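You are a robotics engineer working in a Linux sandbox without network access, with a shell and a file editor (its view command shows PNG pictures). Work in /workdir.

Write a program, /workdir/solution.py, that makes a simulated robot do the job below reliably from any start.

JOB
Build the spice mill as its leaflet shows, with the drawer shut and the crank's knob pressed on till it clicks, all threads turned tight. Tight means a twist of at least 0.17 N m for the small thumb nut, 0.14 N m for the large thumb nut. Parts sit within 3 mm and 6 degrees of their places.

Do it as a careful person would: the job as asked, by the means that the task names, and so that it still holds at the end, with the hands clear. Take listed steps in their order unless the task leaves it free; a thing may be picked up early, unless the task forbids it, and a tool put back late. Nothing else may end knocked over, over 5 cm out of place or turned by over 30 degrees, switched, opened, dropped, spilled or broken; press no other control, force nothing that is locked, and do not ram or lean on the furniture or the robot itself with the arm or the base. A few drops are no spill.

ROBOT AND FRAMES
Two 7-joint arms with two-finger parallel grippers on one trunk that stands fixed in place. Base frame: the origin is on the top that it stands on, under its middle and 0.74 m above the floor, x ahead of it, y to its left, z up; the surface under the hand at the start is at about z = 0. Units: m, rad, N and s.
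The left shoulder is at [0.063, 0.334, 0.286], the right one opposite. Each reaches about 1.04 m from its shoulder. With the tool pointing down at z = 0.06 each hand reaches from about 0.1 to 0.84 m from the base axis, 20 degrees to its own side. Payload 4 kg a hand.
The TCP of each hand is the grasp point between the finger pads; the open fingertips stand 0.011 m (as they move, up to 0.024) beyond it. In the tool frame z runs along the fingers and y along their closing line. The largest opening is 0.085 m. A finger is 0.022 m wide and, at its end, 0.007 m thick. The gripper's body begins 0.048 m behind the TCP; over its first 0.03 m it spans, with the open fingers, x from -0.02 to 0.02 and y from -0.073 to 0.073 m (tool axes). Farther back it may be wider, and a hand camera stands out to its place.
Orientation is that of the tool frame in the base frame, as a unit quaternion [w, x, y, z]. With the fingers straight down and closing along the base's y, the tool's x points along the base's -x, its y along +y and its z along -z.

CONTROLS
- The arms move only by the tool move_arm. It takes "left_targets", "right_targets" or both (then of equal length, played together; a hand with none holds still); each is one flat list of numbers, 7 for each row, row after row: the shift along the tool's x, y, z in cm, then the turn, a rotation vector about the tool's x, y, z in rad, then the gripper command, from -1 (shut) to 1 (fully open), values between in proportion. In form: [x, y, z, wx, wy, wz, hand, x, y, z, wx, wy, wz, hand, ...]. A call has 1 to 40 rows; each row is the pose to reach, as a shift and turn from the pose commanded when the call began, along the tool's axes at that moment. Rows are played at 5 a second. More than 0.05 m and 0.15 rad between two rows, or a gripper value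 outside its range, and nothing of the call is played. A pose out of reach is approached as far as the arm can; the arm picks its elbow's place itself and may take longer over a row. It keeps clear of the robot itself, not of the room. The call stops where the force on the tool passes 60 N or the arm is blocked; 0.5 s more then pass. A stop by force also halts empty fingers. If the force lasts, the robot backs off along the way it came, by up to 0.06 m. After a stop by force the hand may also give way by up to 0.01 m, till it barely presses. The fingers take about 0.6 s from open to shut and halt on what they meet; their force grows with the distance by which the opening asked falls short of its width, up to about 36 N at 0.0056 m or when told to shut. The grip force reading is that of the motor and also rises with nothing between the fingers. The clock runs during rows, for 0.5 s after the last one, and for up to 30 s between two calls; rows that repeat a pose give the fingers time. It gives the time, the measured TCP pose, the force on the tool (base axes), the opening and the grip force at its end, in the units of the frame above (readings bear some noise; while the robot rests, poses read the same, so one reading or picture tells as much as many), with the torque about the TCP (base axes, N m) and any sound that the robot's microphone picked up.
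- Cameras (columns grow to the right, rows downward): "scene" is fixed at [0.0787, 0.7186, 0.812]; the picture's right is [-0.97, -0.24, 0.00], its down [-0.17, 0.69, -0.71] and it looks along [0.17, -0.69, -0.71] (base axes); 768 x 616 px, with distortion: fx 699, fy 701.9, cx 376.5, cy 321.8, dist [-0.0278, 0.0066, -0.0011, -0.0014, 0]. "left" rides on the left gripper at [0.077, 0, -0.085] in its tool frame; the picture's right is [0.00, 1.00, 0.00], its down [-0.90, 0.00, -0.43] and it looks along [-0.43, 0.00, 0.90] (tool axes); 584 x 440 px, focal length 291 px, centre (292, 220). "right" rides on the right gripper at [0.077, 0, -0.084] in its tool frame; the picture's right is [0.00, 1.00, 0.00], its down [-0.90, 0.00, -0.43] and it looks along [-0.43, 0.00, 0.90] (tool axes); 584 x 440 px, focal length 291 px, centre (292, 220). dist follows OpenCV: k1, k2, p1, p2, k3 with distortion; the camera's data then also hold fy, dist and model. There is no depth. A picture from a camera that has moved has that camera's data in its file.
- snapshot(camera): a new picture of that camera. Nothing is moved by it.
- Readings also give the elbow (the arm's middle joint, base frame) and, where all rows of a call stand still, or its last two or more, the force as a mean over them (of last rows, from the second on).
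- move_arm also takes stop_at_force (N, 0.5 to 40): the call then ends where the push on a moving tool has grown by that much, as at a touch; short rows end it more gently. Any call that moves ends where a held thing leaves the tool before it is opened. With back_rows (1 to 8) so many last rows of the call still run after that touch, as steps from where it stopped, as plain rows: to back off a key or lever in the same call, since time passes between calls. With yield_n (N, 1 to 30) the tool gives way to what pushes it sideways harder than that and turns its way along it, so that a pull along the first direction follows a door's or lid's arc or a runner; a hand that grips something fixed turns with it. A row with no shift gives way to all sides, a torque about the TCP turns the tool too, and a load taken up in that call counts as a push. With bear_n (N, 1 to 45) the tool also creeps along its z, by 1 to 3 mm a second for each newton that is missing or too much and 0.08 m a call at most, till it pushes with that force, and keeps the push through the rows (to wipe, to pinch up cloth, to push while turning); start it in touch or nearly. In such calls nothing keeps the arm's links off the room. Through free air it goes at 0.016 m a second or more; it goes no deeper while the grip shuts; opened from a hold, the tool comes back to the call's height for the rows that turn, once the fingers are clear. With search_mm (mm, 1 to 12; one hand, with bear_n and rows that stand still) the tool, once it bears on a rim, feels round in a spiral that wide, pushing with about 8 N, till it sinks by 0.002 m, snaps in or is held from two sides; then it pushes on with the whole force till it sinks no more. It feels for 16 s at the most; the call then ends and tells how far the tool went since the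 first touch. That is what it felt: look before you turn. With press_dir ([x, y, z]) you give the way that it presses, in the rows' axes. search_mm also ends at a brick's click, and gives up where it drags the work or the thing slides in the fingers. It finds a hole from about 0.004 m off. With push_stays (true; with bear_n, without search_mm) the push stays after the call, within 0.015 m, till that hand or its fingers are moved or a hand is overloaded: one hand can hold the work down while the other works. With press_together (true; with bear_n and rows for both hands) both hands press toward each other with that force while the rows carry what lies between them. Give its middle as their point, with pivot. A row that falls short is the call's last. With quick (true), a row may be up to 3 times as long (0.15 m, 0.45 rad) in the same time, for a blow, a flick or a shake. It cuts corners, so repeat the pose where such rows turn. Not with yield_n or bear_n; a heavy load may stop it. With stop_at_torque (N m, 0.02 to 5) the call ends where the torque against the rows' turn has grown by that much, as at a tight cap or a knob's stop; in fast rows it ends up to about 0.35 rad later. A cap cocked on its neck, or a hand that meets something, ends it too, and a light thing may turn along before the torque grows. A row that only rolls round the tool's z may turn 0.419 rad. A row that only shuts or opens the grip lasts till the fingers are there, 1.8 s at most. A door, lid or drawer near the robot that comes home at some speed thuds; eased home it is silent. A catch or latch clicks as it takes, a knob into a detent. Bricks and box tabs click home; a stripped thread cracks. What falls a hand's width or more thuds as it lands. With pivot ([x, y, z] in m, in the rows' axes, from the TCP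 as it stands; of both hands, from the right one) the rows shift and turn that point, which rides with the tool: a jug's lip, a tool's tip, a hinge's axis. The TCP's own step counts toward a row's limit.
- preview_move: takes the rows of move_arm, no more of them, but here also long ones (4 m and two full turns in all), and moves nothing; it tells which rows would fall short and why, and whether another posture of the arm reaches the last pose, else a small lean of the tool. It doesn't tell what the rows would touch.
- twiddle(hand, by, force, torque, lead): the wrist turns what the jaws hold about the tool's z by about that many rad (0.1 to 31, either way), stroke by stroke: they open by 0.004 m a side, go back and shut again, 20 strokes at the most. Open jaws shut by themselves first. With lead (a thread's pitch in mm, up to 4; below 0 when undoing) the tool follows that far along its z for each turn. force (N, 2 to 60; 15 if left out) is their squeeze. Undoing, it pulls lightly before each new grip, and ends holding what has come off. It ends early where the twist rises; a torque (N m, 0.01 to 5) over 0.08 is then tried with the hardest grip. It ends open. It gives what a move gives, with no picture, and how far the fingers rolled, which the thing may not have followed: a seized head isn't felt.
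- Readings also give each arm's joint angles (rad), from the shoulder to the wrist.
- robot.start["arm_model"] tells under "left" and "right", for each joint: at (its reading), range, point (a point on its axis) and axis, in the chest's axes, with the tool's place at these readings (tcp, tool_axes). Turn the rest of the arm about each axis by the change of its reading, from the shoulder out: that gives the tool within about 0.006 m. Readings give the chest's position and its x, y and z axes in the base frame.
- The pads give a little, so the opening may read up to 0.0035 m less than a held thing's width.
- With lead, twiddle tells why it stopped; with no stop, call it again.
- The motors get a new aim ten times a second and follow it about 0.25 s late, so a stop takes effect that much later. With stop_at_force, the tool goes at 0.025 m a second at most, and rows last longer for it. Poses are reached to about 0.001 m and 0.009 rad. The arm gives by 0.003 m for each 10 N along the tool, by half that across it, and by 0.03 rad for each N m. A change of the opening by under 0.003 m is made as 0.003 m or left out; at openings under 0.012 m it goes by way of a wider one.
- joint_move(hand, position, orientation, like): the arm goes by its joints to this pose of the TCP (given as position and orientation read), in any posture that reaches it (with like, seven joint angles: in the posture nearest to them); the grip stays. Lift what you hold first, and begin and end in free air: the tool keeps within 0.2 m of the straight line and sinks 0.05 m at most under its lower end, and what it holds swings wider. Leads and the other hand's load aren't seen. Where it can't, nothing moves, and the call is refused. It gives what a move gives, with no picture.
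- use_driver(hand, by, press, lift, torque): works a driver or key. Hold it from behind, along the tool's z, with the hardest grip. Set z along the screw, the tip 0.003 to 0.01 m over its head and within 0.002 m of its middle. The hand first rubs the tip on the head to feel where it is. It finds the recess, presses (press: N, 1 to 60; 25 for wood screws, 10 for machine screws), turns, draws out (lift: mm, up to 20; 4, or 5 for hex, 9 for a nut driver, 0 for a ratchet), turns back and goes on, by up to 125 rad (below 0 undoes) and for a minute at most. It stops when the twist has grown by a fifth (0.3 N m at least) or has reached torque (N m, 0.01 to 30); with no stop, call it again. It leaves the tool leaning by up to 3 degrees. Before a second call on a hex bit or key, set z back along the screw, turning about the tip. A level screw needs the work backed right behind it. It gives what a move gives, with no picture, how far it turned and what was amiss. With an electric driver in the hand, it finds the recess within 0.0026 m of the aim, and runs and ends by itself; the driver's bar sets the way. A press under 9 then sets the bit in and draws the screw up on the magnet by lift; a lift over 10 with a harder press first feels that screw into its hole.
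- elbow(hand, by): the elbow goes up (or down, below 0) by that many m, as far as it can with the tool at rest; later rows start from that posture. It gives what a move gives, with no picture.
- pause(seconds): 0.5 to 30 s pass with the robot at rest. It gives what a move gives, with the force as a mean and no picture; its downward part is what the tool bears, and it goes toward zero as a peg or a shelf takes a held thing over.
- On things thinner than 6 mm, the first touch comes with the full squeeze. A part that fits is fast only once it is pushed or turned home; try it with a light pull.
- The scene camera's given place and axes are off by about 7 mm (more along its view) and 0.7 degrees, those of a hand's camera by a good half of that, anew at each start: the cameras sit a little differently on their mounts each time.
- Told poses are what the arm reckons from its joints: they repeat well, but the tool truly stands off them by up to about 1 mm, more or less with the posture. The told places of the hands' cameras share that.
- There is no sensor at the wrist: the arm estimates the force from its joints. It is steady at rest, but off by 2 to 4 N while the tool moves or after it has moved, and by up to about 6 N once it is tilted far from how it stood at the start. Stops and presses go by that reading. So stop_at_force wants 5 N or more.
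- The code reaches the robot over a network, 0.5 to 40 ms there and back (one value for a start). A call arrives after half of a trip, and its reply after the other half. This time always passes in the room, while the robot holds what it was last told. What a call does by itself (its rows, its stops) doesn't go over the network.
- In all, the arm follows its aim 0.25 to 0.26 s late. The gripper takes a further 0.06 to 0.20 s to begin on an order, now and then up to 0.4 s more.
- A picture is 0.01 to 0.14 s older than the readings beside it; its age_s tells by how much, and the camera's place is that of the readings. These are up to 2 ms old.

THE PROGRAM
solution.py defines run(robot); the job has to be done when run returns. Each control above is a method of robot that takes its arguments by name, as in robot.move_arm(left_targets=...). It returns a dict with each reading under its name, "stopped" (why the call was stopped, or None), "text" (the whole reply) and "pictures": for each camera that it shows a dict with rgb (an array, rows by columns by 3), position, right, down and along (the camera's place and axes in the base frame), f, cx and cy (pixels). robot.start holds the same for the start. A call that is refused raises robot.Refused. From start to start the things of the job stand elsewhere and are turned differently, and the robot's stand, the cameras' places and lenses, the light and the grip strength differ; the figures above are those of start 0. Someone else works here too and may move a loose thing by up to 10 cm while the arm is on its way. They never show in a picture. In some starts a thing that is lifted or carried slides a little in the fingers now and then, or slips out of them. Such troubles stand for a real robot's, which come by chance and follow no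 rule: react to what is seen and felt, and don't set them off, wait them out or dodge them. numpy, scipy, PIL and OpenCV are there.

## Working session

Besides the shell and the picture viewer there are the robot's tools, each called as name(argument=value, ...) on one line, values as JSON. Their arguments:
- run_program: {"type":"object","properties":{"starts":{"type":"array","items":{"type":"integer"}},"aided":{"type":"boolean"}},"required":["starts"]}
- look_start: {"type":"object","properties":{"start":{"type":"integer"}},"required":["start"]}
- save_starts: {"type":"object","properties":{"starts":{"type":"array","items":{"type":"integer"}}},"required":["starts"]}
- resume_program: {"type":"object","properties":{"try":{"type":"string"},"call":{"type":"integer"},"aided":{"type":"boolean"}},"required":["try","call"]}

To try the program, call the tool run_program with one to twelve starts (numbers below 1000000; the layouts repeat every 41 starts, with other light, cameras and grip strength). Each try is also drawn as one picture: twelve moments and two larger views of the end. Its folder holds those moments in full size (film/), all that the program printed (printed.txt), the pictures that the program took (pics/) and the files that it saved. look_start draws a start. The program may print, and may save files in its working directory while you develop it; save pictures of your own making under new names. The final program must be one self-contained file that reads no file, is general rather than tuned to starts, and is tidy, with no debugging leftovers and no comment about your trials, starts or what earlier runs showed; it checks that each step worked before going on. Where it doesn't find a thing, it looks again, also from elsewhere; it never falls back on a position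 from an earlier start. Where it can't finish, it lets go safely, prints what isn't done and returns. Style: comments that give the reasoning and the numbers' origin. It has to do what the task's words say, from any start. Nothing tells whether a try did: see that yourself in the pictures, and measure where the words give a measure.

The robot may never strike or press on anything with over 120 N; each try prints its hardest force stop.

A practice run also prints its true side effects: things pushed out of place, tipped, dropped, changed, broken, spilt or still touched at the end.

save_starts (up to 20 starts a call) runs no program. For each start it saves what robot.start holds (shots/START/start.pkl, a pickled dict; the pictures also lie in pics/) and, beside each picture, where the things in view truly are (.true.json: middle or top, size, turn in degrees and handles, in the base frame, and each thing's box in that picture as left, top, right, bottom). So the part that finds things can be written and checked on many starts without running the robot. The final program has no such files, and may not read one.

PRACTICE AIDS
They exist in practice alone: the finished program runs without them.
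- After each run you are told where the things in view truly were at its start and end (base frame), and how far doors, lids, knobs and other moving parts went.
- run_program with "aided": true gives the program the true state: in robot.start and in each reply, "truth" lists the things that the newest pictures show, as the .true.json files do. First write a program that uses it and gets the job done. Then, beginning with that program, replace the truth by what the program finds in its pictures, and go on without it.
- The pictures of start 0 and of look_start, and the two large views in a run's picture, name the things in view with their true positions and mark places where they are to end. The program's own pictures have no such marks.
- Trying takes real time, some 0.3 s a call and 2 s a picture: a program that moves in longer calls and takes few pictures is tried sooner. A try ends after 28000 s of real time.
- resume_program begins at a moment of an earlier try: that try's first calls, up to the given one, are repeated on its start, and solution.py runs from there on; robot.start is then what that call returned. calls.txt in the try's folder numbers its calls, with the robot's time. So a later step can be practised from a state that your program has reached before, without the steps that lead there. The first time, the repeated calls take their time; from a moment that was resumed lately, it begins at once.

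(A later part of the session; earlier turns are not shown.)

```bash
cd /workdir && cat src/70_job.py
```

```text
# ---------------------------------------------------------------- the job

class Job:
    """Builds the mill, one seat after the other."""

    TRIES = 20          # moves for one seat, those that only make room included
    LOOK = 0.06         # how far over a grasp the hand stops for a picture

    def __init__(self, robot):
        self.arm, self.scene = Arm(robot), Scene()
        self.move = None            # the move under way
        self.held = None            # the part's pose in the tool frame while it is in the hand
        self.seated, self.finished = {}, []
        self.crank_sighted = False

    def build(self):
        follow_ups = {DrawerSeat: [self.shut_drawer], NutSeat: [self.tighten],
                      KnobSeat: [self.press_knob, self.straighten_crank]}
        self.look_round()
        for seat in SEATS:
            self.persist(self.place, seat)
            for step in follow_ups.get(type(seat), []):
                self.persist(step, seat)
            self.finished.append(seat)
        self.retreat()

    def persist(self, step, seat):
        """Repeat a step until it says that it is done, recovering from what goes wrong."""
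        last = 'too much was in the way'
        for _ in range(self.TRIES):
            try:
                self.recover()
                if step(seat):
                    return
            except Mishap as mishap:
                last = mishap
                self.note(mishap)
        raise Trouble(f'the {seat.kind.name} did not go on: {last}')

    # ---- looking

    def look(self):
        return View(self.arm.picture(), self.scene.camera, self.arm.gap)

    def look_from(self, x, y, yaw, z=0.3):
        """A picture with the hand upright and wide open, as near to this pose as it can stand."""
        out = vec(x, y, 0) - SHOULDER * (1, 1, 0)
        farthest = np.sqrt(0.7 ** 2 - (z + HAND - SHOULDER[2]) ** 2)
        place = SHOULDER * (1, 1, 0) + out / norm(out) * np.clip(norm(out), 0.2, farthest) + z * UP
        stands = (tool_pose(place, yaw + turn) for turn in (0, 0.15, -0.15, 0.3, -0.3))
        self.arm.jaws(0.085)
        self.arm.jump(next(tool for tool in stands if reachable([tool])))
        return self.look()

    def survey(self, turn=0.0):
        """Six pictures that cover the table: three that look ahead and three that look back."""
        y = self.scene.mill.pose.p[1]
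        stands = [(0.48, 0.25, 0), (0.49, 0, 0), (0.47, -0.22, 0),
                  (0.25, -0.25, PI), (0.25, 0, PI), (0.24, 0.27, PI)]
        return [self.look_from(x, y + aside, yaw + turn) for x, aside, yaw in stands]

    def look_round(self):
        """Find the mill, calibrate the camera on it, and find the room and the parts."""
        arm, scene = self.arm, self.scene
        arm.park_the_other()
        arm.jaws(0.085)
        views = [self.look()]
        for yaw in (0.6, -0.6, PI / 2, -PI / 2):
            if scene.find_mill(views[-1]):
                break
            views = [self.look_from(0.32, -0.28, yaw, z=0.42)]
        if not (scene.mill or scene.find_mill(views[-1])):
            raise Trouble('the mill is not to be seen')
        # The hand may start over the counter: it stays high until it is over the mill.
        x, y, _ = scene.mill.pose.p
        views.append(self.look_from(x, y, np.copysign(0.5, -arm.joints[6]), z=0.42))
        for turn in (0, 0.5):
            views += self.survey(turn)
            if scene.calibrate(views) and scene.find_room(views):
                break
        else:
            raise Trouble('the mill and its surroundings can not be made out')
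        for part in scene.parts:
            part.sighted(*scene.locate(part, views, scene.zone(LAID_OUT)))
        scene.find_strays(views)

    def hunt(self, part):
        """Look for a lost part: round its last place from three sides, then all over the table."""
        scene, views = self.scene, []
        if part.pose:
            near = scene.round(part, 0.17)
            turn = -np.copysign(PI / 2, self.arm.joints[6])     # away from the wrist's nearer end
            for yaw in self.arm.pose.yaw + turn * np.arange(3):
                x, y, _ = part.middle - 0.08 * heading(yaw)
                x, y = np.clip(x, 0.22, 0.49), max(y, scene.counter + 0.13)
                views.append(self.look_from(x, y, yaw))
                if len(views) > 1:
                    scene.follow_knocked(part, views)
                    if part.sighted(*scene.locate(part, views, near), SEEN + DOUBT):
                        return True
        part.fell, close = True, list(views)
        for turn in (0.3, -0.6):
            views += self.survey(turn)
            anywhere = scene.locate(part, views, scene.zone(STRAYED))
            # Failing a clear match, a weak one near its last place is likelier than one elsewhere.
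            if (part.sighted(*anywhere, SEEN + DOUBT)
                    or (close and part.sighted(*scene.locate(part, close, near)))
                    or part.sighted(*anywhere)):
                return True
            part.refuted = []   # it may just have been hidden from the closer look
        return False

    # ---- putting a part on its seat

    def place(self, seat):
        """Make one move toward having a part on this seat; says whether it is there now."""
        if isinstance(seat, KnobSeat) and not self.crank_sighted:
            self.sight_crank()
        for part in self.scene.parts:
            # One that isn't needed yet may still turn up, once the table is emptier.
            if part.state == Part.LOST and (part.kind is seat.kind or not part.missed):
                part.missed = not self.hunt(part)
                if part.over is seat and not part.missed and self.take_as_seated(part, part.pose):
                    return True
        self.carry_out(self.next_move(seat))
        return seat in self.seated

    def next_move(self, seat):
        """The move to the seat if it is free, else the move that makes it possible."""
        scene = self.scene
        parts = [part for part in scene.loose() if part.kind is seat.kind]
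        if not parts:
            raise Trouble(f'the {seat.kind.name} is not to be found')
        direct = [Planner(scene, part).to_seat(seat) for part in parts if not part.propped]
        direct = sorted(filter(None, direct), key=lambda move: move.cost)
        if direct and not direct[0].blockers:
            return direct[0]
        if direct:
            return self.way_out(direct[0].blockers, [direct[0].room], parts, seat)
        return self.way_out((), [], parts, seat)

    def way_out(self, blockers, needed, wanted=(), seat=None):
        """A move that frees the room which is `needed`, or gets a wanted part to a better place.

        Where yet other parts are in the way of such a move, it is their turn first.
        """
        scene = self.scene
        queue = [part for part in scene.parts if part in blockers] + list(wanted)
        front = [scene.mill.pose((x, 0, 0)) for x in (0, -0.08, -0.14)]
        for part in queue:
            shun = front + [p.middle for p in wanted if p is not part]
            purpose = {'seat': seat} if part in wanted else {'needed': needed}
            move = Planner(scene, part).to_table(shun, **purpose)
            if move and not move.blockers:
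                return move
            if move:
                queue += [p for p in scene.parts if p in move.blockers and p not in queue]
                needed = needed + [move.room]
        part = queue[0]     # perhaps it was mistaken, or is gone by now
        part.state = Part.LOST
        part.refuted.append(part.middle)
        raise Mishap(f'there is no way to take the {part.kind.name}')

    def carry_out(self, move):
        self.move = move
        if self.pick(move):
            self.arm.move(move.way_over)
            if not move.seat:
                self.set_down(move.goal)
            elif isinstance(move.seat, DrawerSeat):
                self.slide_in(move.seat, move.goal)
            else:
                self.thread_on(move.seat, move.goal)

    def pick(self, move):
        """Take the part after a close look; says no if that look showed it to be elsewhere."""
        arm, scene, part, grasp = self.arm, self.scene, move.part, move.grasp
        arm.jump(move.way_in[0])
        arm.opening = grasp.hold.opening
        above = grasp.tool.at_height(min(grasp.tool.p[2] + self.LOOK, move.way_in[-1].p[2]))
        arm.move(move.way_in + glide(move.way_in[-1], above))
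        view = self.look()
        scene.review(view, part)
        quality, pose = scene.refit(part, [view])
        if quality < SEEN:
            part.state = Part.LOST
            part.refuted.append(part.middle)
            part.failed.append(grasp.tool)
            return False
        if part.kind.turns == 0 and abs(pose.R[2, 2]) > 0.9:
            pose = Pose(pose.p, part.pose.R)
        tool, part.pose = pose * part.pose.inverse() * grasp.tool, pose
        arm.move([tool.at_height(above.p[2])])
        if arm.feel(tool, 10):
            raise Mishap('the fingers met something on their way down')
        arm.jaws(0)
        if not grasp.hold.least < arm.gap < grasp.hold.width + 1.5 * MM:
            raise Mishap('the jaws did not close on the part as they should')
        part.state, part.over = Part.HELD, None
        self.held = arm.pose.inverse() * tool * grasp.held
        self.held.p[1] = grasp.held.p[1]        # the jaws have centred it
        self.lift(0.02)
        return True

    def lift(self, height):
        self.arm.follow(glide(self.arm.aim, self.arm.aim.raised(height), 0.01))

    def holding(self):
        """The held part's pose now."""
        if self.arm.gap < self.move.grasp.hold.least:
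            raise Slip('the jaws are empty')
        return self.arm.pose * self.held

    def take_aim(self, seat, goal):
        """Hover with the part over `goal` and see how it sits now; says whether it has slid."""
        kind, others = seat.kind, self.scene.things()
        self.arm.move([goal.raised(seat.hover()) * self.held.inverse()])
        view, pose = self.look(), self.holding()
        side, middle = view.tool.R[:, 1], pose(kind.middle)
        pads = view.tool((fingertip(view.gap) - 5 * MM) * UP)
        # Its weight can swing it about the closing line, but only if its middle is well off that.
        lever = np.cross(middle - pads, -UP) @ side
        axis = side * np.sign(lever) * (abs(lever) > 0.015)
        swings = [pose.turned(angle * axis, pads) for angle in np.arange(0, 0.25, 0.03)]
        slides = -UP * np.arange(0, 10 * MM, MM)[:, None]
        scores = np.array([scan(kind, start, slides, [view], [view.open]) for start in swings])
        i, j = np.unravel_index(scores.argmax(), scores.shape)
        # A part that looks 0.3 mm smaller than its model seems farther off. So the fit may also
        # move it along the line of sight, and sideways by the picture's error, but of all that
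        # only the slide and the swing are believed.
        free = freedoms([2 * MM * UP, 0.3 * MM / kind.radius * (middle - view.eye.p),
                         0.5 * MM * np.cross(side, UP), 0.3 * MM * side])
        free = np.vstack([free, 0.03 * np.r_[np.cross(axis, middle - pads), axis]])
        fits = [fit(kind, start, [view], others, free, (3, 2, 1.5))
                for start in (pose, swings[i].shifted(slides[j]))]
        plain, moved = (match(kind, found, [view], others)[0] for found in fits)
        found = fits[int(moved > plain + 0.05)]
        change = np.r_[found(kind.middle) - middle, rot_vector(found.R @ pose.R.T)]
        slide, swing = np.linalg.lstsq(free.T, change, rcond=None)[0][[0, -1]] * (2 * MM, 0.03)
        # The hand's own reckoning is good to 0.5 mm; the picture counts where it is far off that.
        seen = max(plain, moved) > SEEN
        slid, swung = seen and slide < -2.3 * MM, seen and swing > 0.035
        pose = pose.turned(swung * swing * axis, pads).raised(slid * slide)
        self.held = view.tool.inverse() * pose
        return slid

    def feed(self, seat, goal):
        """Move the held part on to `goal`: slowly where it can catch, feeling round if it does.

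        Says whether something stopped it in the last stretch.
        """
        arm, start, way = self.arm, self.arm.aim, seat.way(self.scene)
        catches = seat.catches - seat.short

        def left():
            return (goal.p - self.holding().p) @ way

        def tool(distance):
            return aim.shifted(-way * distance) * self.held.inverse()

        aim, retries = goal, list(seat.retries)
        for _ in range(len(retries) + 2 * len(catches)):
            touched = arm.follow([tool(d) for d in feeding_steps(left(), catches)], stop_at_force=7)
            caught = left()
            if caught < min(4 * MM, catches.min() / 2):
                return touched
            if seat.spiral(caught):
                arm.bear(9, way=way, search_mm=seat.spiral(caught))
                if caught - left() < 1.5 * MM and way[2]:
                    arm.stir()
            if caught - left() > 1.5 * MM:      # past it: go on where the part has found its way
                aim = aim.shifted(self.holding().p + way * left() - aim.p)
            elif caught < seat.snug:
                return True
            elif retries:       # back over the last catch, and offer it a little differently
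                aim = goal * retries.pop(0)
                back = 4 * MM + max(left(), min(catches[catches > left() - 3 * MM], default=0))
                arm.move([arm.pose.shifted(way * (left() - back)), tool(back)])
            else:
                break
        arm.follow(glide(arm.aim, start, 0.01))
        raise Mishap(f'the {seat.kind.name} stays caught')

    def thread_on(self, seat, goal):
        """Lower the held part over its rod, stud or pin, and let it go there."""
        arm = self.arm
        self.take_aim(seat, goal)
        arm.heard = ''      # a knob with a light catch may click as early as this
        self.crank_sighted = False
        if self.feed(seat, goal.raised(seat.short)) and seat.snug:
            arm.push_to(arm.aim.raised(goal.p[2] - self.holding().p[2] - 2 * MM))
        if seat.kind is CRANK:      # it went on as the square stood, and now turns that
            pose = self.holding()
            arm.move([arm.pose.turned(wrap(goal.yaw - pose.yaw) * UP, pose.p)])
        if isinstance(seat, NutSeat):
            self.start_thread(seat)
        self.let_go()
        self.check_seat(seat)

    def start_thread(self, seat):
        """Give the nut its first turn in one grip, and try it with a light pull."""
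        arm = self.arm
        for _ in range(2):
            arm.bear(4, [arm.pose * Pose(R=rot_z(seat.FIRST_TURN / 24 * i)) for i in range(1, 13)])
        if not arm.follow(glide(arm.aim, arm.aim.raised(6 * MM), 0.5 * MM), stop_at_force=8):
            arm.move(glide(arm.aim, self.move.tool.at_height(arm.aim.p[2] + 0.01), long_way=True))
            raise Mishap('the thread did not take')

    def slide_in(self, seat, goal):
        """Bring the drawer down in front of the mill, and feed it in until it stays by itself."""
        arm = self.arm
        if self.take_aim(seat, goal):       # it then hangs askew too, by more than its play
            raise Mishap('the drawer has slid in the fingers')
        ahead, corner_in, *swing_in, _ = (at * self.held.inverse() for at in seat.stages(goal))
        if arm.feel(ahead, 10) or arm.feel(corner_in, 7):
            raise Mishap('the drawer has met something')
        arm.follow(swing_in)
        self.feed(seat, seat.stages(goal)[-1])
        arm.feel(arm.aim.raised(MM - seat.LIFT), 6)
        self.let_go()
        self.check_seat(seat)

    def set_down(self, goal):
        """Put the held part on the table."""
        tool, part = goal * self.held.inverse(), self.move.part
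        self.arm.move([tool.raised(0.03)])
        if self.arm.feel(tool, 8):
            self.arm.bear(5)            # after a touch the hand backs off by some millimetres
        part.fell = bool(goal(part.kind.points)[:, 2].min() > 3 * MM)
        self.let_go()
        part.pose = goal.raised(-goal(part.kind.points)[:, 2].min())
        part.sighted(*self.scene.refit(part, [self.look()]))
        part.over, part.failed, part.refuted = None, [], []

    def let_go(self):
        """Open the jaws and rise until the camera sees the part."""
        part = self.move.part
        if self.held:
            part.pose = self.holding()
        part.state, part.over, self.held = Part.LOST, self.move.seat, None     # until it is seen
        self.arm.jaws(self.move.grasp.hold.opening)
        self.lift(0.02)
        self.arm.move([self.arm.aim.raised(0.03)])

    def check_seat(self, seat):
        """See whether the part that was just let go is on its seat.

        One picture tells little about heights. So it can bear out what the hand has felt, but
        where it doesn't, the part counts as lost and is looked for from several sides.
        """
        part = self.move.part
        quality, pose = self.scene.along_seat(part, seat, [self.look()])
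        part.fell = True
        if quality > FELT:
            self.take_as_seated(part, pose)

    def take_as_seated(self, part, pose):
        """Count a part as mounted if it is seen on the seat over which it was; says if it is."""
        seat = part.over
        short, aside = seat.offsets(self.scene, pose)
        if aside < 3 * MM and short < seat.slack and pose.R[2, 2] > 0.99:
            part.pose, part.state = Pose(seat.pose(self.scene).p, pose.R), Part.MOUNTED
            self.seated[seat] = part
        return seat in self.seated

    # ---- pushing home

    def reach_for(self, part, tips, stances, gap=0):
        """Bring the fingertips over the first of these places, standing so that all are in reach.

        Gives the tool's poses for them, or None if something had to be put aside first.
        """
        planner, options = Planner(self.scene, part), []
        for angles in stances:
            tool = tool_pose((0, 0, 0), *angles)
            tools = [tool.shifted(tip - fingertip(gap) * tool.R[:, 2]) for tip in tips]
            costs, blockers = zip(*(planner.hand_cost(tool, gap) for tool in tools))
            options.append((sum(costs), set().union(*blockers), tools))
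        for cost, blockers, tools in sorted(options, key=lambda option: option[0]):
            path = cost < np.inf and planner.way_in(tools[0], gap)
            if path and blockers:
                needed = [tool(gripper(gap).points) for tool in tools]
                self.carry_out(self.way_out(blockers, needed))
                return None
            if path:
                self.arm.jump(path[0])
                self.arm.opening = gap
                self.arm.move(path + [tools[0].raised(0.045)])
                return tools
        raise Trouble(f'there is no way to reach the {part.kind.name}')

    def shut_drawer(self, seat):
        """Push the drawer's knob with the pads' sides, gently and then firmly, till it is shut."""
        arm, scene, part = self.arm, self.scene, self.seated[seat]
        home, way = seat.pose(scene), seat.way(scene)
        shut = home(vec(-46, 0, 17) * MM) - way * PAD_HALF      # 4 mm under the knob's middle
        yaws = home.yaw + np.add.outer(headings(2), spread(0.3, 0.15)).ravel()
        stances = itertools.product(yaws, [0], spread(0.8, 0.2))
        tools = self.reach_for(part, [shut - way * (seat.slack + 0.008), shut], stances)
        if not tools:
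            return False
        start, end = tools
        if arm.feel(start, 10):
            raise Mishap('something stands in front of the drawer')
        for force in (12, 25, 40):
            arm.feel(end.shifted(way * (1 + 0.3 * force) * MM), force)
            if (arm.pose.p - end.p) @ way > -3 * MM:
                break
        arm.follow(glide(arm.aim, arm.aim.shifted(-0.02 * way), 0.01))
        arm.move([arm.aim.raised(0.08)])
        arm.jaws(0.06)
        if self.standing_off(seat) > 2 * MM:
            raise Mishap('the drawer is not shut')
        return True

    def standing_off(self, seat):
        """How far a picture from here shows the part on this seat to be short of it."""
        scene, part = self.scene, self.seated[seat]
        shape = DRAWER_KNOB if part.kind is DRAWER else part.kind
        quality, pose = scene.along_seat(part, seat, [self.look()], shape)
        if quality < FELT:
            raise Mishap(f'the {part.kind.name} is not to be seen on its seat')
        return seat.offsets(scene, pose)[0]

    def tighten(self, seat):
        """Turn a nut down until the wrist feels the twist that is asked for."""
        arm, hold = self.arm, seat.kind.holds[0]
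        tools = self.reach_for(self.seated[seat], [seat.pose(self.scene)(hold.floor * UP)],
                               [[yaw] for yaw in headings(24)], hold.opening)
        if not tools:
            return False
        if arm.feel(tools[0].raised(seat.short - MM), 10):
            raise Mishap('the fingers met something on their way down')
        tight = False
        for _ in range(4):      # a call lasts a minute and makes some 15 of the 33 rad left
            if not tight and arm.screw(25, seat.torque, seat.pitch):
                # The wrist's feel is good to 0.05 N m, so the nut gets more and is tried again.
                arm.screw(0.6, 1.6 * seat.torque, seat.pitch)
                tight = arm.screw(0.5, seat.torque, seat.pitch)
        self.lift(0.02)
        unwound = arm.pose * Pose(R=rot_z(0.6 * arm.joints[6]))     # from the wrist's end stop
        arm.move([unwound.at_height(tools[0].p[2] + 0.045)])
        if not tight or self.standing_off(seat) > 1.5 * MM:
            raise Mishap(f'the {seat.kind.name} is not tight')
        return True

    def sight_crank(self):
        """See where the crank points now: it turns easily, and any touch may have swung it."""
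        scene, crank = self.scene, self.scene.crank
        x, y, _ = scene.mill.pose((0, -0.05, 0))
        views = [self.look_from(x - 0.05 * np.cos(yaw), y, yaw, z=0.29) for yaw in (0, PI)]
        masks = [view.open for view in views]
        pose = max((crank.pose.turned(yaw * UP) for yaw in spread(PI, 0.02)),
                   key=lambda pose: scan(CRANK, pose, np.zeros((1, 3)), views, masks))
        swing = np.r_[np.cross(UP, pose(CRANK.middle) - pose.p), UP]       # about the rod
        pose = fit(CRANK, pose, views, scene.things(crank), 0.05 * swing[None], (3, 2, 1.5))
        if match(CRANK, pose, views, scene.things(crank))[0] < SEEN:
            raise Mishap('the crank is not to be seen')
        crank.pose, self.crank_sighted = Pose(crank.pose.p, pose.R), True

    def press_knob(self, seat):
        """Press on the knob's top, harder and harder, until it clicks."""
        arm, part = self.arm, self.seated[seat]
        top = seat.pose(self.scene)(KNOB.height * UP)
        tools = self.reach_for(part, [top], [[yaw] for yaw in headings(24)])
        if not tools:
            return False
        arm.feel(tools[0].raised(-4 * MM), 6)
        for force in (20, 32, 45):
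            arm.bear(force)
            if 'snap' in arm.heard:
                break
        self.lift(0.03)
        if 'snap' not in arm.heard:
            raise Trouble('the knob does not click')
        return True

    def straighten_crank(self, seat):
        """Close the jaws round the knob's place: they lead the crank to point along the mill."""
        arm, scene, hold = self.arm, self.scene, KNOB.holds[0]
        knob = seat.pose(scene)
        place = knob.turned(np.clip(-scene.crank_swing, -0.25, 0.25) * UP, scene.mill.pose.p)
        gap = hold.opening + 2 * (norm(place.p - knob.p) + 2 * MM)
        tools = self.reach_for(self.seated[seat], [place(hold.floor * UP)],
                               [[yaw] for yaw in place.yaw + headings(2)], gap)
        if not tools:
            return False
        if arm.feel(tools[0], 10):
            self.lift(0.02)     # the knob isn't where it was thought to be
        else:
            for opening in [*np.arange(gap, hold.width, -5 * MM)[1:], hold.width - MM, gap]:
                arm.jaws(opening)
        self.retreat()
        self.sight_crank()
        self.seated[seat].pose = seat.pose(scene)
        return abs(scene.crank_swing) < 0.025   # 2 mm at the knob

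    # ---- getting out of a mishap

    def note(self, mishap):
        """Learn from what went wrong."""
        if self.move:
            part, seat = self.move.part, self.move.seat
            if not isinstance(mishap, Slip):
                part.failed.append(self.move.grasp.tool)
            elif self.held:
                part.pose, part.state, part.fell = self.arm.pose * self.held, Part.LOST, True
                part.refuted, self.held = [], None
                if seat and seat.offsets(self.scene, part.pose)[1] < 0.025:     # the ring's bore
                    part.over = seat

    def recover(self):
        """Empty the hand, open the jaws and go to the hub."""
        arm, move = self.arm, self.move
        if self.held:
            self.put_back(move)
        elif move and arm.opening < move.grasp.hold.opening:
            arm.jaws(move.grasp.hold.opening)
        elif arm.gap < arm.opening - 3 * MM:    # a control that broke off has left the jaws shut
            arm.jaws(arm.opening)
        self.move = None
        self.retreat()

    def put_back(self, move):
        """Take the held part back to where it came from, or else set it on what is under it."""
        arm, path = self.arm, [move.grasp.tool] + move.way_over + [move.tool]
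        self.holding()      # a knock may have struck it out of the jaws
        apart = [norm(pose.p - arm.pose.p) + 0.1 * pose.angle_to(arm.pose) for pose in path]
        here = np.clip(np.argmin(apart), 1, len(path) - 2)
        try:
            if arm.wound_up and arm.pose.p[2] > 0.25:
                arm.jump(path[here].raised(0.05))   # on such a move the hand may sink by 0.05 m
            arm.move(path[here:0:-1])
            self.set_down(move.grasp.tool * move.grasp.held)
        except Mishap:
            if not self.held:
                raise
            self.holding()
            with contextlib.suppress(Mishap):
                arm.feel(arm.pose.at_height(0), 8)
            move.part.fell = True
            self.let_go()
        move.part.failed.append(move.grasp.tool)

    def give_up(self):
        """Let go and get clear, as far as that can be done."""
        for _ in range(3 * (self.scene.counter is not None)):   # before that, the hand is high up
            try:
                return self.recover()
            except Mishap as mishap:
                self.note(mishap)

    def retreat(self):
        """Take the hand up to the hub, and turn it upright."""
        arm = self.arm
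        top = hub(self.scene, upright(arm.pose))
        if abs(top.p[2] - arm.pose.p[2]) < 5 * MM and tilt_of(arm.pose) < 0.02:
            return
        path = Planner(self.scene).way_up(arm.pose, gripper(arm.gap).points)
        path = path or [arm.pose.at_height(top.p[2])]
        try:
            arm.move(path + [upright(path[-1])])
        except Short:       # a joint is at its end, and turning upright frees it
            with contextlib.suppress(Short):
                arm.move([top])
            arm.jump(top)


def feeding_steps(distance, catches):
    """The distances from the goal at which rows end: 5 mm apart, but 1 mm near it or a catch."""
    steps = []
    while distance > 0:
        ahead = min(distance - catch for catch in [*catches, 0] if distance - catch > -3 * MM)
        distance -= np.clip(ahead - 5 * MM, MM, 5 * MM)
        steps.append(distance)
    return steps + [-0.5 * MM]


def run(robot):
    job = Job(robot)
    try:
        job.build()
    except (Trouble, Mishap) as trouble:
        print('Stopped:', trouble)
        print('Not done:', ', '.join(seat.kind.name for seat in SEATS if seat not in job.finished))
        job.give_up()
```

```bash
cd /workdir && cat dev/x7.py && cat dev/hooks.py && cat src/45_seats.py
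```

```text
# practice harness: open the jaws on the way now and then, to exercise the recovery
_move = Arm.move
_rng = None
def _dropping_move(self, poses):
    global _rng
    J = _N['job']; m = J.move
    if not (m and J.held and poses is m.way_over): return _move(self, poses)
    if _rng is None: _rng = np.random.default_rng(int(abs(J.scene.mill.pose.p[0]) * 1e7))
    if _rng.random() > DEV.get('p', 0.4) or getattr(m.part, 'dropped', False): return _move(self, poses)
    m.part.dropped = True; self.aim = self.pose
    rows = [row for a, b in zip([self.aim] + poses, poses) for row in glide(a, b)]
    rows = [r for r in itertools.takewhile(lambda r: self.aim.angle_to(r) < 2.5, rows)][:36]
    k = int(_rng.integers(1, 5) if _rng.random() < .55 else _rng.integers(len(rows)))
    rows = (rows + rows[-1:] * 3)[:k + 2]; back = self.aim.inverse()
    flat = [np.r_[100 * s.p, rot_vector(s.R), -1 if i < k else m.grasp.hold.opening / 0.0425 - 1] for i, s in enumerate(back * r for r in rows)]
    self.call('move_arm', right_targets=np.ravel(flat).tolist())
    raise Slip('HARNESS row %d' % k)
Arm.move = _dropping_move


# ================================================================ DEV HOOKS (not part of the final program)
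import pickle as _pk, time as _tm, traceback as _tb, base64 as _b64, zlib as _zl
np.set_printoptions(suppress=True, linewidth=250, precision=3)
_LOG = open('log.txt', 'w')
_N = {'call': 0, 'pic': 0, 'job': None}
def _log(*a):
    print(*a, file=_LOG, flush=True)
def _mm(v): return np.round(np.asarray(v) * 1e3, 1).tolist()
def _ps(P): return 'None' if P is None else f'{_mm(P.p)} yaw {P.yaw:.3f} up {np.round(P.R[:, 2], 3).tolist()}'
def _tool(P): return f'{_mm(P.p)} yaw {P.yaw:.3f} lean {lean_of(P):.3f}'
def _plain(P): return None if P is None else (P.p.tolist(), P.R.tolist())
def _unplain(d): return None if d is None else Pose(d[0], np.array(d[1]))
def _state(J):
    S = J.scene
    return dict(camera={k: (v.tolist() if hasattr(v, 'tolist') else v) for k, v in S.camera.__dict__.items()},
                mill=S.mill and _plain(S.mill.pose), leaflet=S.leaflet and _plain(S.leaflet.pose), counter=S.counter and float(S.counter),
                parts=[dict(pose=_plain(p.pose), state=p.state, fell=p.fell) for p in S.parts],
                strays=[s.tolist() for s in S.strays], seated={SEATS.index(s): S.parts.index(p) for s, p in J.seated.items()},
                finished=[SEATS.index(s) for s in J.finished], held=_plain(J.held), call=_N['call'], opening=J.arm.opening,
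                part=J.move and S.parts.index(J.move.part))
def _restore(J, d):
    S = J.scene
    S.camera.__dict__.update({k: np.array(v) if isinstance(v, list) else v for k, v in d['camera'].items()})
    S.mill = d['mill'] and Thing(MILL, _unplain(d['mill'])); S.leaflet = d['leaflet'] and Thing(LEAFLET, _unplain(d['leaflet'])); S.counter = d['counter']
    for p, e in zip(S.parts, d['parts']): p.pose, p.state, p.fell = _unplain(e['pose']), e['state'], e['fell']
    S.strays = [np.array(s) for s in d['strays']]
    J.seated = {SEATS[i]: S.parts[j] for i, j in d['seated'].items()}; J.finished = [SEATS[i] for i in d['finished']]
    if hasattr(J, 'arm'): J.arm.opening = d['opening']
    _N['call'] = d['call']

_call = Arm.call
def _logged_call(self, control, **a):
    if control == 'twiddle' and DEV.get('no_twiddle'):
        _log('   (twiddle skipped)'); return 'torque asked for'
    want = None
    if control == 'move_arm':
        r = np.reshape(a['right_targets'], (-1, 7)); want = self.aim * Pose(r[-1, :3] / 100, rot(r[-1, 3:6]))
    before = self.reply
    try:
        return _call(self, control, **a)
    finally:
        R = self.reply
        if R is before:
            _log('   REFUSED', control, {k: v for k, v in a.items() if k != 'right_targets'})
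        else:
            _N['call'] += 1
            opts = {k: (np.round(v, 2).tolist() if k != 'hand' else v) for k, v in a.items() if k not in ('right_targets', 'position', 'orientation', 'camera')}
            err = f' n{len(r)} err {_mm(self.pose.p - want.p)} {self.pose.angle_to(want):.3f}' if want else ''
            txt = (R['stopped'] or '')[:150] if R['stopped'] else ''
            txt = 'TOUCH ' + txt[:18] if 'as much as was asked' in txt else txt
            if 'search_mm' in a or control == 'twiddle' or 'bear_n' in a: txt += ' || ' + ' '.join(l for l in R['text'].split('\n') if not l.startswith(('left_', 'right_', 'chest', 'clock')))[:400]
            _log(f"  {_N['call']} t{R['clock']:.1f} {control} {opts or ''} {_tool(self.pose)}{err} F{np.round(R['right_contact_force'], 1).tolist()} g{R['right_finger_gap'] * 1e3:.1f} q{np.round(R['right_joint angles'], 1).tolist()}", R.get('heard') or '', txt)
Arm.call = _logged_call
def _picture(self):
    R = self.robot.snapshot(camera='right'); _N['call'] += 1
    pic = dict(R['pictures']['right']); pic['rgb'] = cv2.imencode('.png', pic['rgb'])[1].tobytes()
    _pk.dump(dict(pic=pic, gap=self.gap, state=_state(_N['job']), truth=R.get('truth')), open(f"p{_N['call']:03d}.pkl", 'wb'))
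    _log(f"  {_N['call']} PIC")
    return R['pictures']['right']
Arm.picture = _picture

def _wrap(cls, name, before=None, after=None):
    f = getattr(cls, name)
    def g(self, *a, **k):
        if before: _log(before(self, *a, **k))
        t = _tm.process_time(); r = f(self, *a, **k); t = _tm.process_time() - t
        if after: _log(after(self, r, *a, **k), f'({t:.1f}s)' if t > 3 else '')
        return r
    setattr(cls, name, g)
def _loc(S, P): return 'None' if P is None else _ps(S.mill.pose.inverse() * P)
_wrap(Scene, 'find_mill', after=lambda s, r, v: f'find_mill {r} {s.mill and _ps(s.mill.pose)}')
_wrap(Scene, 'calibrate', after=lambda s, r, v: f'calibrate {r} {_ps(s.mill.pose)} fix {_mm(s.camera.fix)}')
_wrap(Scene, 'find_room', after=lambda s, r, v: f'find_room {r} {s.leaflet and _ps(s.leaflet.pose)} {s.counter}')
_wrap(Scene, 'search', after=lambda s, r, p, v, z, floor=0: f'search {p.kind.name} floor {floor:.3f} q {r[0]:.2f} {_ps(r[1])}')
_wrap(Scene, 'refit', after=lambda s, r, p, v: f'refit {p.kind.name} q {r[0]:.2f} moved {r[1] and _mm(r[1].p - p.pose.p)} {r[1] and round(r[1].angle_to(p.pose), 3)}')
_wrap(Scene, 'along_seat', after=lambda s, r, p, seat, *v: f'along_seat {p.kind.name} q {r[0]:.2f} off {_mm(r[1].p - seat.pose(s).p)} yaw {wrap(r[1].yaw - seat.pose(s).yaw, 2 * PI / (p.kind.turns or 1e9)):.3f}')
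_wrap(Job, 'carry_out', before=lambda j, m: f'MOVE {m.part.kind.name} {"seat" if m.seat else "ASIDE"} cost {m.cost:.2f} hold {m.grasp.hold.width * 1e3:.1f} from {_tool(m.grasp.tool)} to {_tool(m.tool)}')
_wrap(Job, 'note', before=lambda j, m: f'MISHAP {type(m).__name__}: {str(m)[:200]}')
_wrap(Job, 'hunt', before=lambda j, p, *a: f'HUNT {p.kind.name} {_ps(p.pose)}')
_wrap(Job, 'take_aim', after=lambda j, r, *a: f'take_aim shift [0, 0, 0] slid {_mm(j.arm.pose.R @ (j.held.p - j.move.grasp.held.p))} turn {np.round(j.arm.pose.R @ rot_vector(j.held.R @ j.move.grasp.held.R.T), 3).tolist()}')
_wrap(Job, 'let_go', before=lambda j: f'let_go {j.held and _loc(j.scene, j.arm.pose * j.held)}')

_persist = Job.persist
def _logged_persist(self, step, seat):
    if seat in self.finished or step.__name__ == 'place' and seat in self.seated: return
    if SEATS.index(seat) >= DEV.get('stop', 99): raise Trouble('dev stop')
    if step.__name__ == 'place' or isinstance(seat, (DrawerSeat, KnobSeat, NutSeat)):
        _log(f"==== {SEATS.index(seat)} {step.__name__} {seat.kind.name} call {_N['call']} t {self.arm.reply['clock']:.0f}")
        _pk.dump(_state(self), open(f"c{_N['call']:03d}.pkl", 'wb'))
    return _persist(self, step, seat)
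Job.persist = _logged_persist
_init = Job.__init__
def _logged_init(self, robot):
    _init(self, robot); _N['job'] = self
    if DEV.get('resume'):
        _restore(self, _pk.loads(_zl.decompress(_b64.b64decode(DEV['resume'])))); self.look_round = lambda: None
Job.__init__ = _logged_init
_run = run
def run(robot):
    try:
        _run(robot)
    except Exception:
        _log(_tb.format_exc()); print('CRASH', _tb.format_exc()[-300:])
    J = _N['job']; text = open('log.txt').read()
    _log('END', J.arm.reply['clock']); print('t', round(J.arm.reply['clock']), 'mishaps', text.count('MISHAP'), 'hunts', text.count('HUNT'), 'aside', text.count('ASIDE'))
_wrap(Job, 'sight_crank', after=lambda j, r: f'sight_crank {j.scene.crank_swing:.3f}')
_wrap(Arm, 'stir', before=lambda a: 'STIR')


# ---------------------------------------------------------------- the leaflet

class Seat:
    """A part's place, in the mill's frame and in millimetres.

    catches: the heights at which the part, on its way down, can land on a tip or a shoulder.
    decoy: how much of a `match` is owed to something of the same outline under it.
    """

    short = 0.0         # how far short of the seat the part is let go or comes to rest
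    slack = 2.5 * MM    # how far short of it a picture may then show it
    snug = 10 * MM      # a part that stops this near to it is a tight fit, and gets a firm push

    retries = [Pose()]  # the offsets with which a part that stays caught is offered again

    def __init__(self, kind, y, z, catches, x=0, yaw=0.0, decoy=0.0):
        self.kind, self.local, self.decoy = kind, Pose(vec(x, y, z) * MM, rot_z(yaw)), decoy
        self.catches = (vec(*catches) - z) * MM     # as distances from the seat

    def pose(self, scene):
        return scene.mill.pose * self.local

    def way(self, scene):
        """The direction in which the part goes on."""
        return -UP

    def offsets(self, scene, pose):
        """How far a part at `pose` is short of the seat, and how far off the line to it."""
        left = self.pose(scene).p - pose.p
        short = left @ self.way(scene)
        return short, norm(left - short * self.way(scene))

    def goals(self, scene):
        """The poses to which the hand may bring the part down."""
        return [self.pose(scene).turned(yaw * UP) for yaw in headings(self.kind.turns or 24)]

    def stages(self, goal):
        """The poses of the part at which the hand needs room."""
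        return [goal]

    def allows(self, grasp, tool):
        return not grasp.hold.rough

    def hover(self):
        """How far over its goal the part waits, clear of the rod or stud."""
        tip = ROD_TOP - self.local.p[2] if abs(self.local.p[1]) < MM else self.catches.max()
        return tip + 0.012

    def spiral(self, distance):
        """How widely (mm) the hand may feel round with a part that is caught this far off."""
        return 4 if distance > self.catches.max() - 3 * MM else 2


class HopperSeat(Seat):
    """The bridge has to take both studs at once; its holes find them from 1 mm off."""

    retries = [Pose(radius * MM * heading(angle), rot_z(yaw)) for radius, angle, yaw in (
        (0, 0, 0), (1.2, 0, 0), (1.2, 2.1, 0), (1.2, 4.2, 0), (0, 0, 0.014), (0, 0, -0.014),
        *((2, angle, 0) for angle in headings(6) + 0.5), (0, 0, 0.028), (0, 0, -0.028),
        *((3.2, angle, 0) for angle in headings(8)))]

    def spiral(self, distance):
        """Not near the tips: with one stud in and the other not, a push would wedge the bridge."""
        return 2 * (distance < self.catches.max() - 9 * MM)


class CrankSeat(Seat):
    """The crank's square hole has 0.5 mm and 0.07 rad of play, and no chamfer.

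    The burr's square was set straight, but may have been turned since.
    """

    retries = [Pose(MM * heading(2.4 * i), rot_z(yaw)) for i, yaw in enumerate(
        sorted([0, *spread(0.04, 0.04), *spread(PI / 4, 0.07)], key=abs))]

    def spiral(self, distance):
        return 2


class DrawerSeat(Seat):
    """The drawer comes down in front of the mill, is fed in, let go and pushed shut.

    It has 0.5 mm of play to each side, less than the hand's error. So it is offered askew: its left
    corner goes in with room to spare, is brought against that side, and the rest swings in.
    """

    LIFT, SKEW = 4 * MM, 0.12           # the opening is 6 mm higher than the drawer
    CORNER = Pose(vec(46, 27.5, 0) * MM)
    short, slack, snug, retries = 38 * MM, 50 * MM, 0, []

    def __init__(self):
        super().__init__(DRAWER, 0, 12.5, (), x=-10)
        self.catches = vec(76) * MM     # the opening's mouth

    def way(self, scene):
        return scene.mill.pose.R[:, 0]

    def goals(self, scene):
        return [self.pose(scene) * self.entry()[0]]

    def stages(self, goal):
        return [goal * self.entry()[0].inverse() * pose for pose in self.entry()]

    def entry(self):
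        """Its poses in the seat's frame, from the corner's depth, its leftward shift and skew."""
        mouth = self.catches[0]
        steps = [(-14 * MM, -3 * MM, self.SKEW)]
        steps += [(4 * MM, left * MM, self.SKEW) for left in (-3, -1.5, 0, 1.5)]
        steps += [(4 * MM, 1.5 * MM, skew) for skew in np.linspace(self.SKEW, 0, 7)]
        steps += [(7 * MM, 1.5 * MM, 0), (10 * MM, 0, 0), (mouth - self.short, 0, 0)]
        return [self.CORNER * Pose((depth - mouth, left, self.LIFT), rot_z(-skew))
                * self.CORNER.inverse() for depth, left, skew in steps]

    def hover(self):
        return 0.04

    def spiral(self, distance):
        return 3


class NutSeat(Seat):
    """A thumb nut comes to rest on the thread's start and is screwed down from there."""

    FIRST_TURN = 4.8    # rad, made in one grip: enough for the thread to take
    slack, snug = 10 * MM, 0

    def __init__(self, kind, y, z, tip, rests_at, pitch, torque):
        super().__init__(kind, y, z, [tip])
        self.short, self.pitch, self.torque = (rests_at - z) * MM, pitch, torque

    def allows(self, grasp, tool):
        """The wrist turns the nut, so it must stand upright and have that turn in hand."""
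        joints = posture(tool)
        return (not grasp.hold.rough and abs(lean_of(tool)) < 0.03
                and joints is not None and joints[6] > self.FIRST_TURN - 2.9)


class KnobSeat(Seat):
    """The knob goes on the crank's pin, so its place is in the crank's frame."""

    short, slack, snug = 4 * MM, 8 * MM, 0      # it slides on freely up to its catch
    retries = [Pose(2 * MM * heading(angle)) for angle in headings(4)]

    def __init__(self):
        super().__init__(KNOB, 0, 7.7, [27.5], x=85)

    def pose(self, scene):
        return scene.crank.pose * self.local

    def hover(self):
        return self.catches.max() + 0.012


# The leaflet's steps in their order. Each thread ends in a small ledge, 12.7 mm under its tip.
SEATS = [
    DrawerSeat(),
    Seat(LOWER_BURR, 0, 66.3, [202.7, 190]),
    Seat(BUSH, 0, 80.3, [202.7, 190]),
    Seat(UPPER_BURR, 0, 81, [202.7, 190, 104.7]),
    Seat(PILLAR, -78, 66.3, [129.6, 116.9]),
    Seat(PILLAR, 78, 66.3, [129.6, 116.9]),
    Seat(RING, 0, 66.3, [97, 80.3]),
    HopperSeat(HOPPER, 0, 102.5, [129.6, 116.9], yaw=PI / 2),
    Seat(WASHER, -78, 110.6, [129.6, 116.9]),
    Seat(WASHER, 78, 110.6, [129.6, 116.9]),
    NutSeat(SMALL_NUT, -78, 118.5, tip=129.6, rests_at=124.5, pitch=1.0, torque=0.17),
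    NutSeat(SMALL_NUT, 78, 118.5, tip=129.6, rests_at=124.5, pitch=1.0, torque=0.17),
    Seat(LID, 0, 142, [183, 166, 147.5]),
    CrankSeat(CRANK, 0, 166, [183], yaw=-PI / 2),
    Seat(COLLAR, 0, 183, [202.7, 190], decoy=0.12),
    NutSeat(LARGE_NUT, 0, 191.5, tip=202.7, rests_at=199.6, pitch=1.25, torque=0.14),
    KnobSeat()]
```

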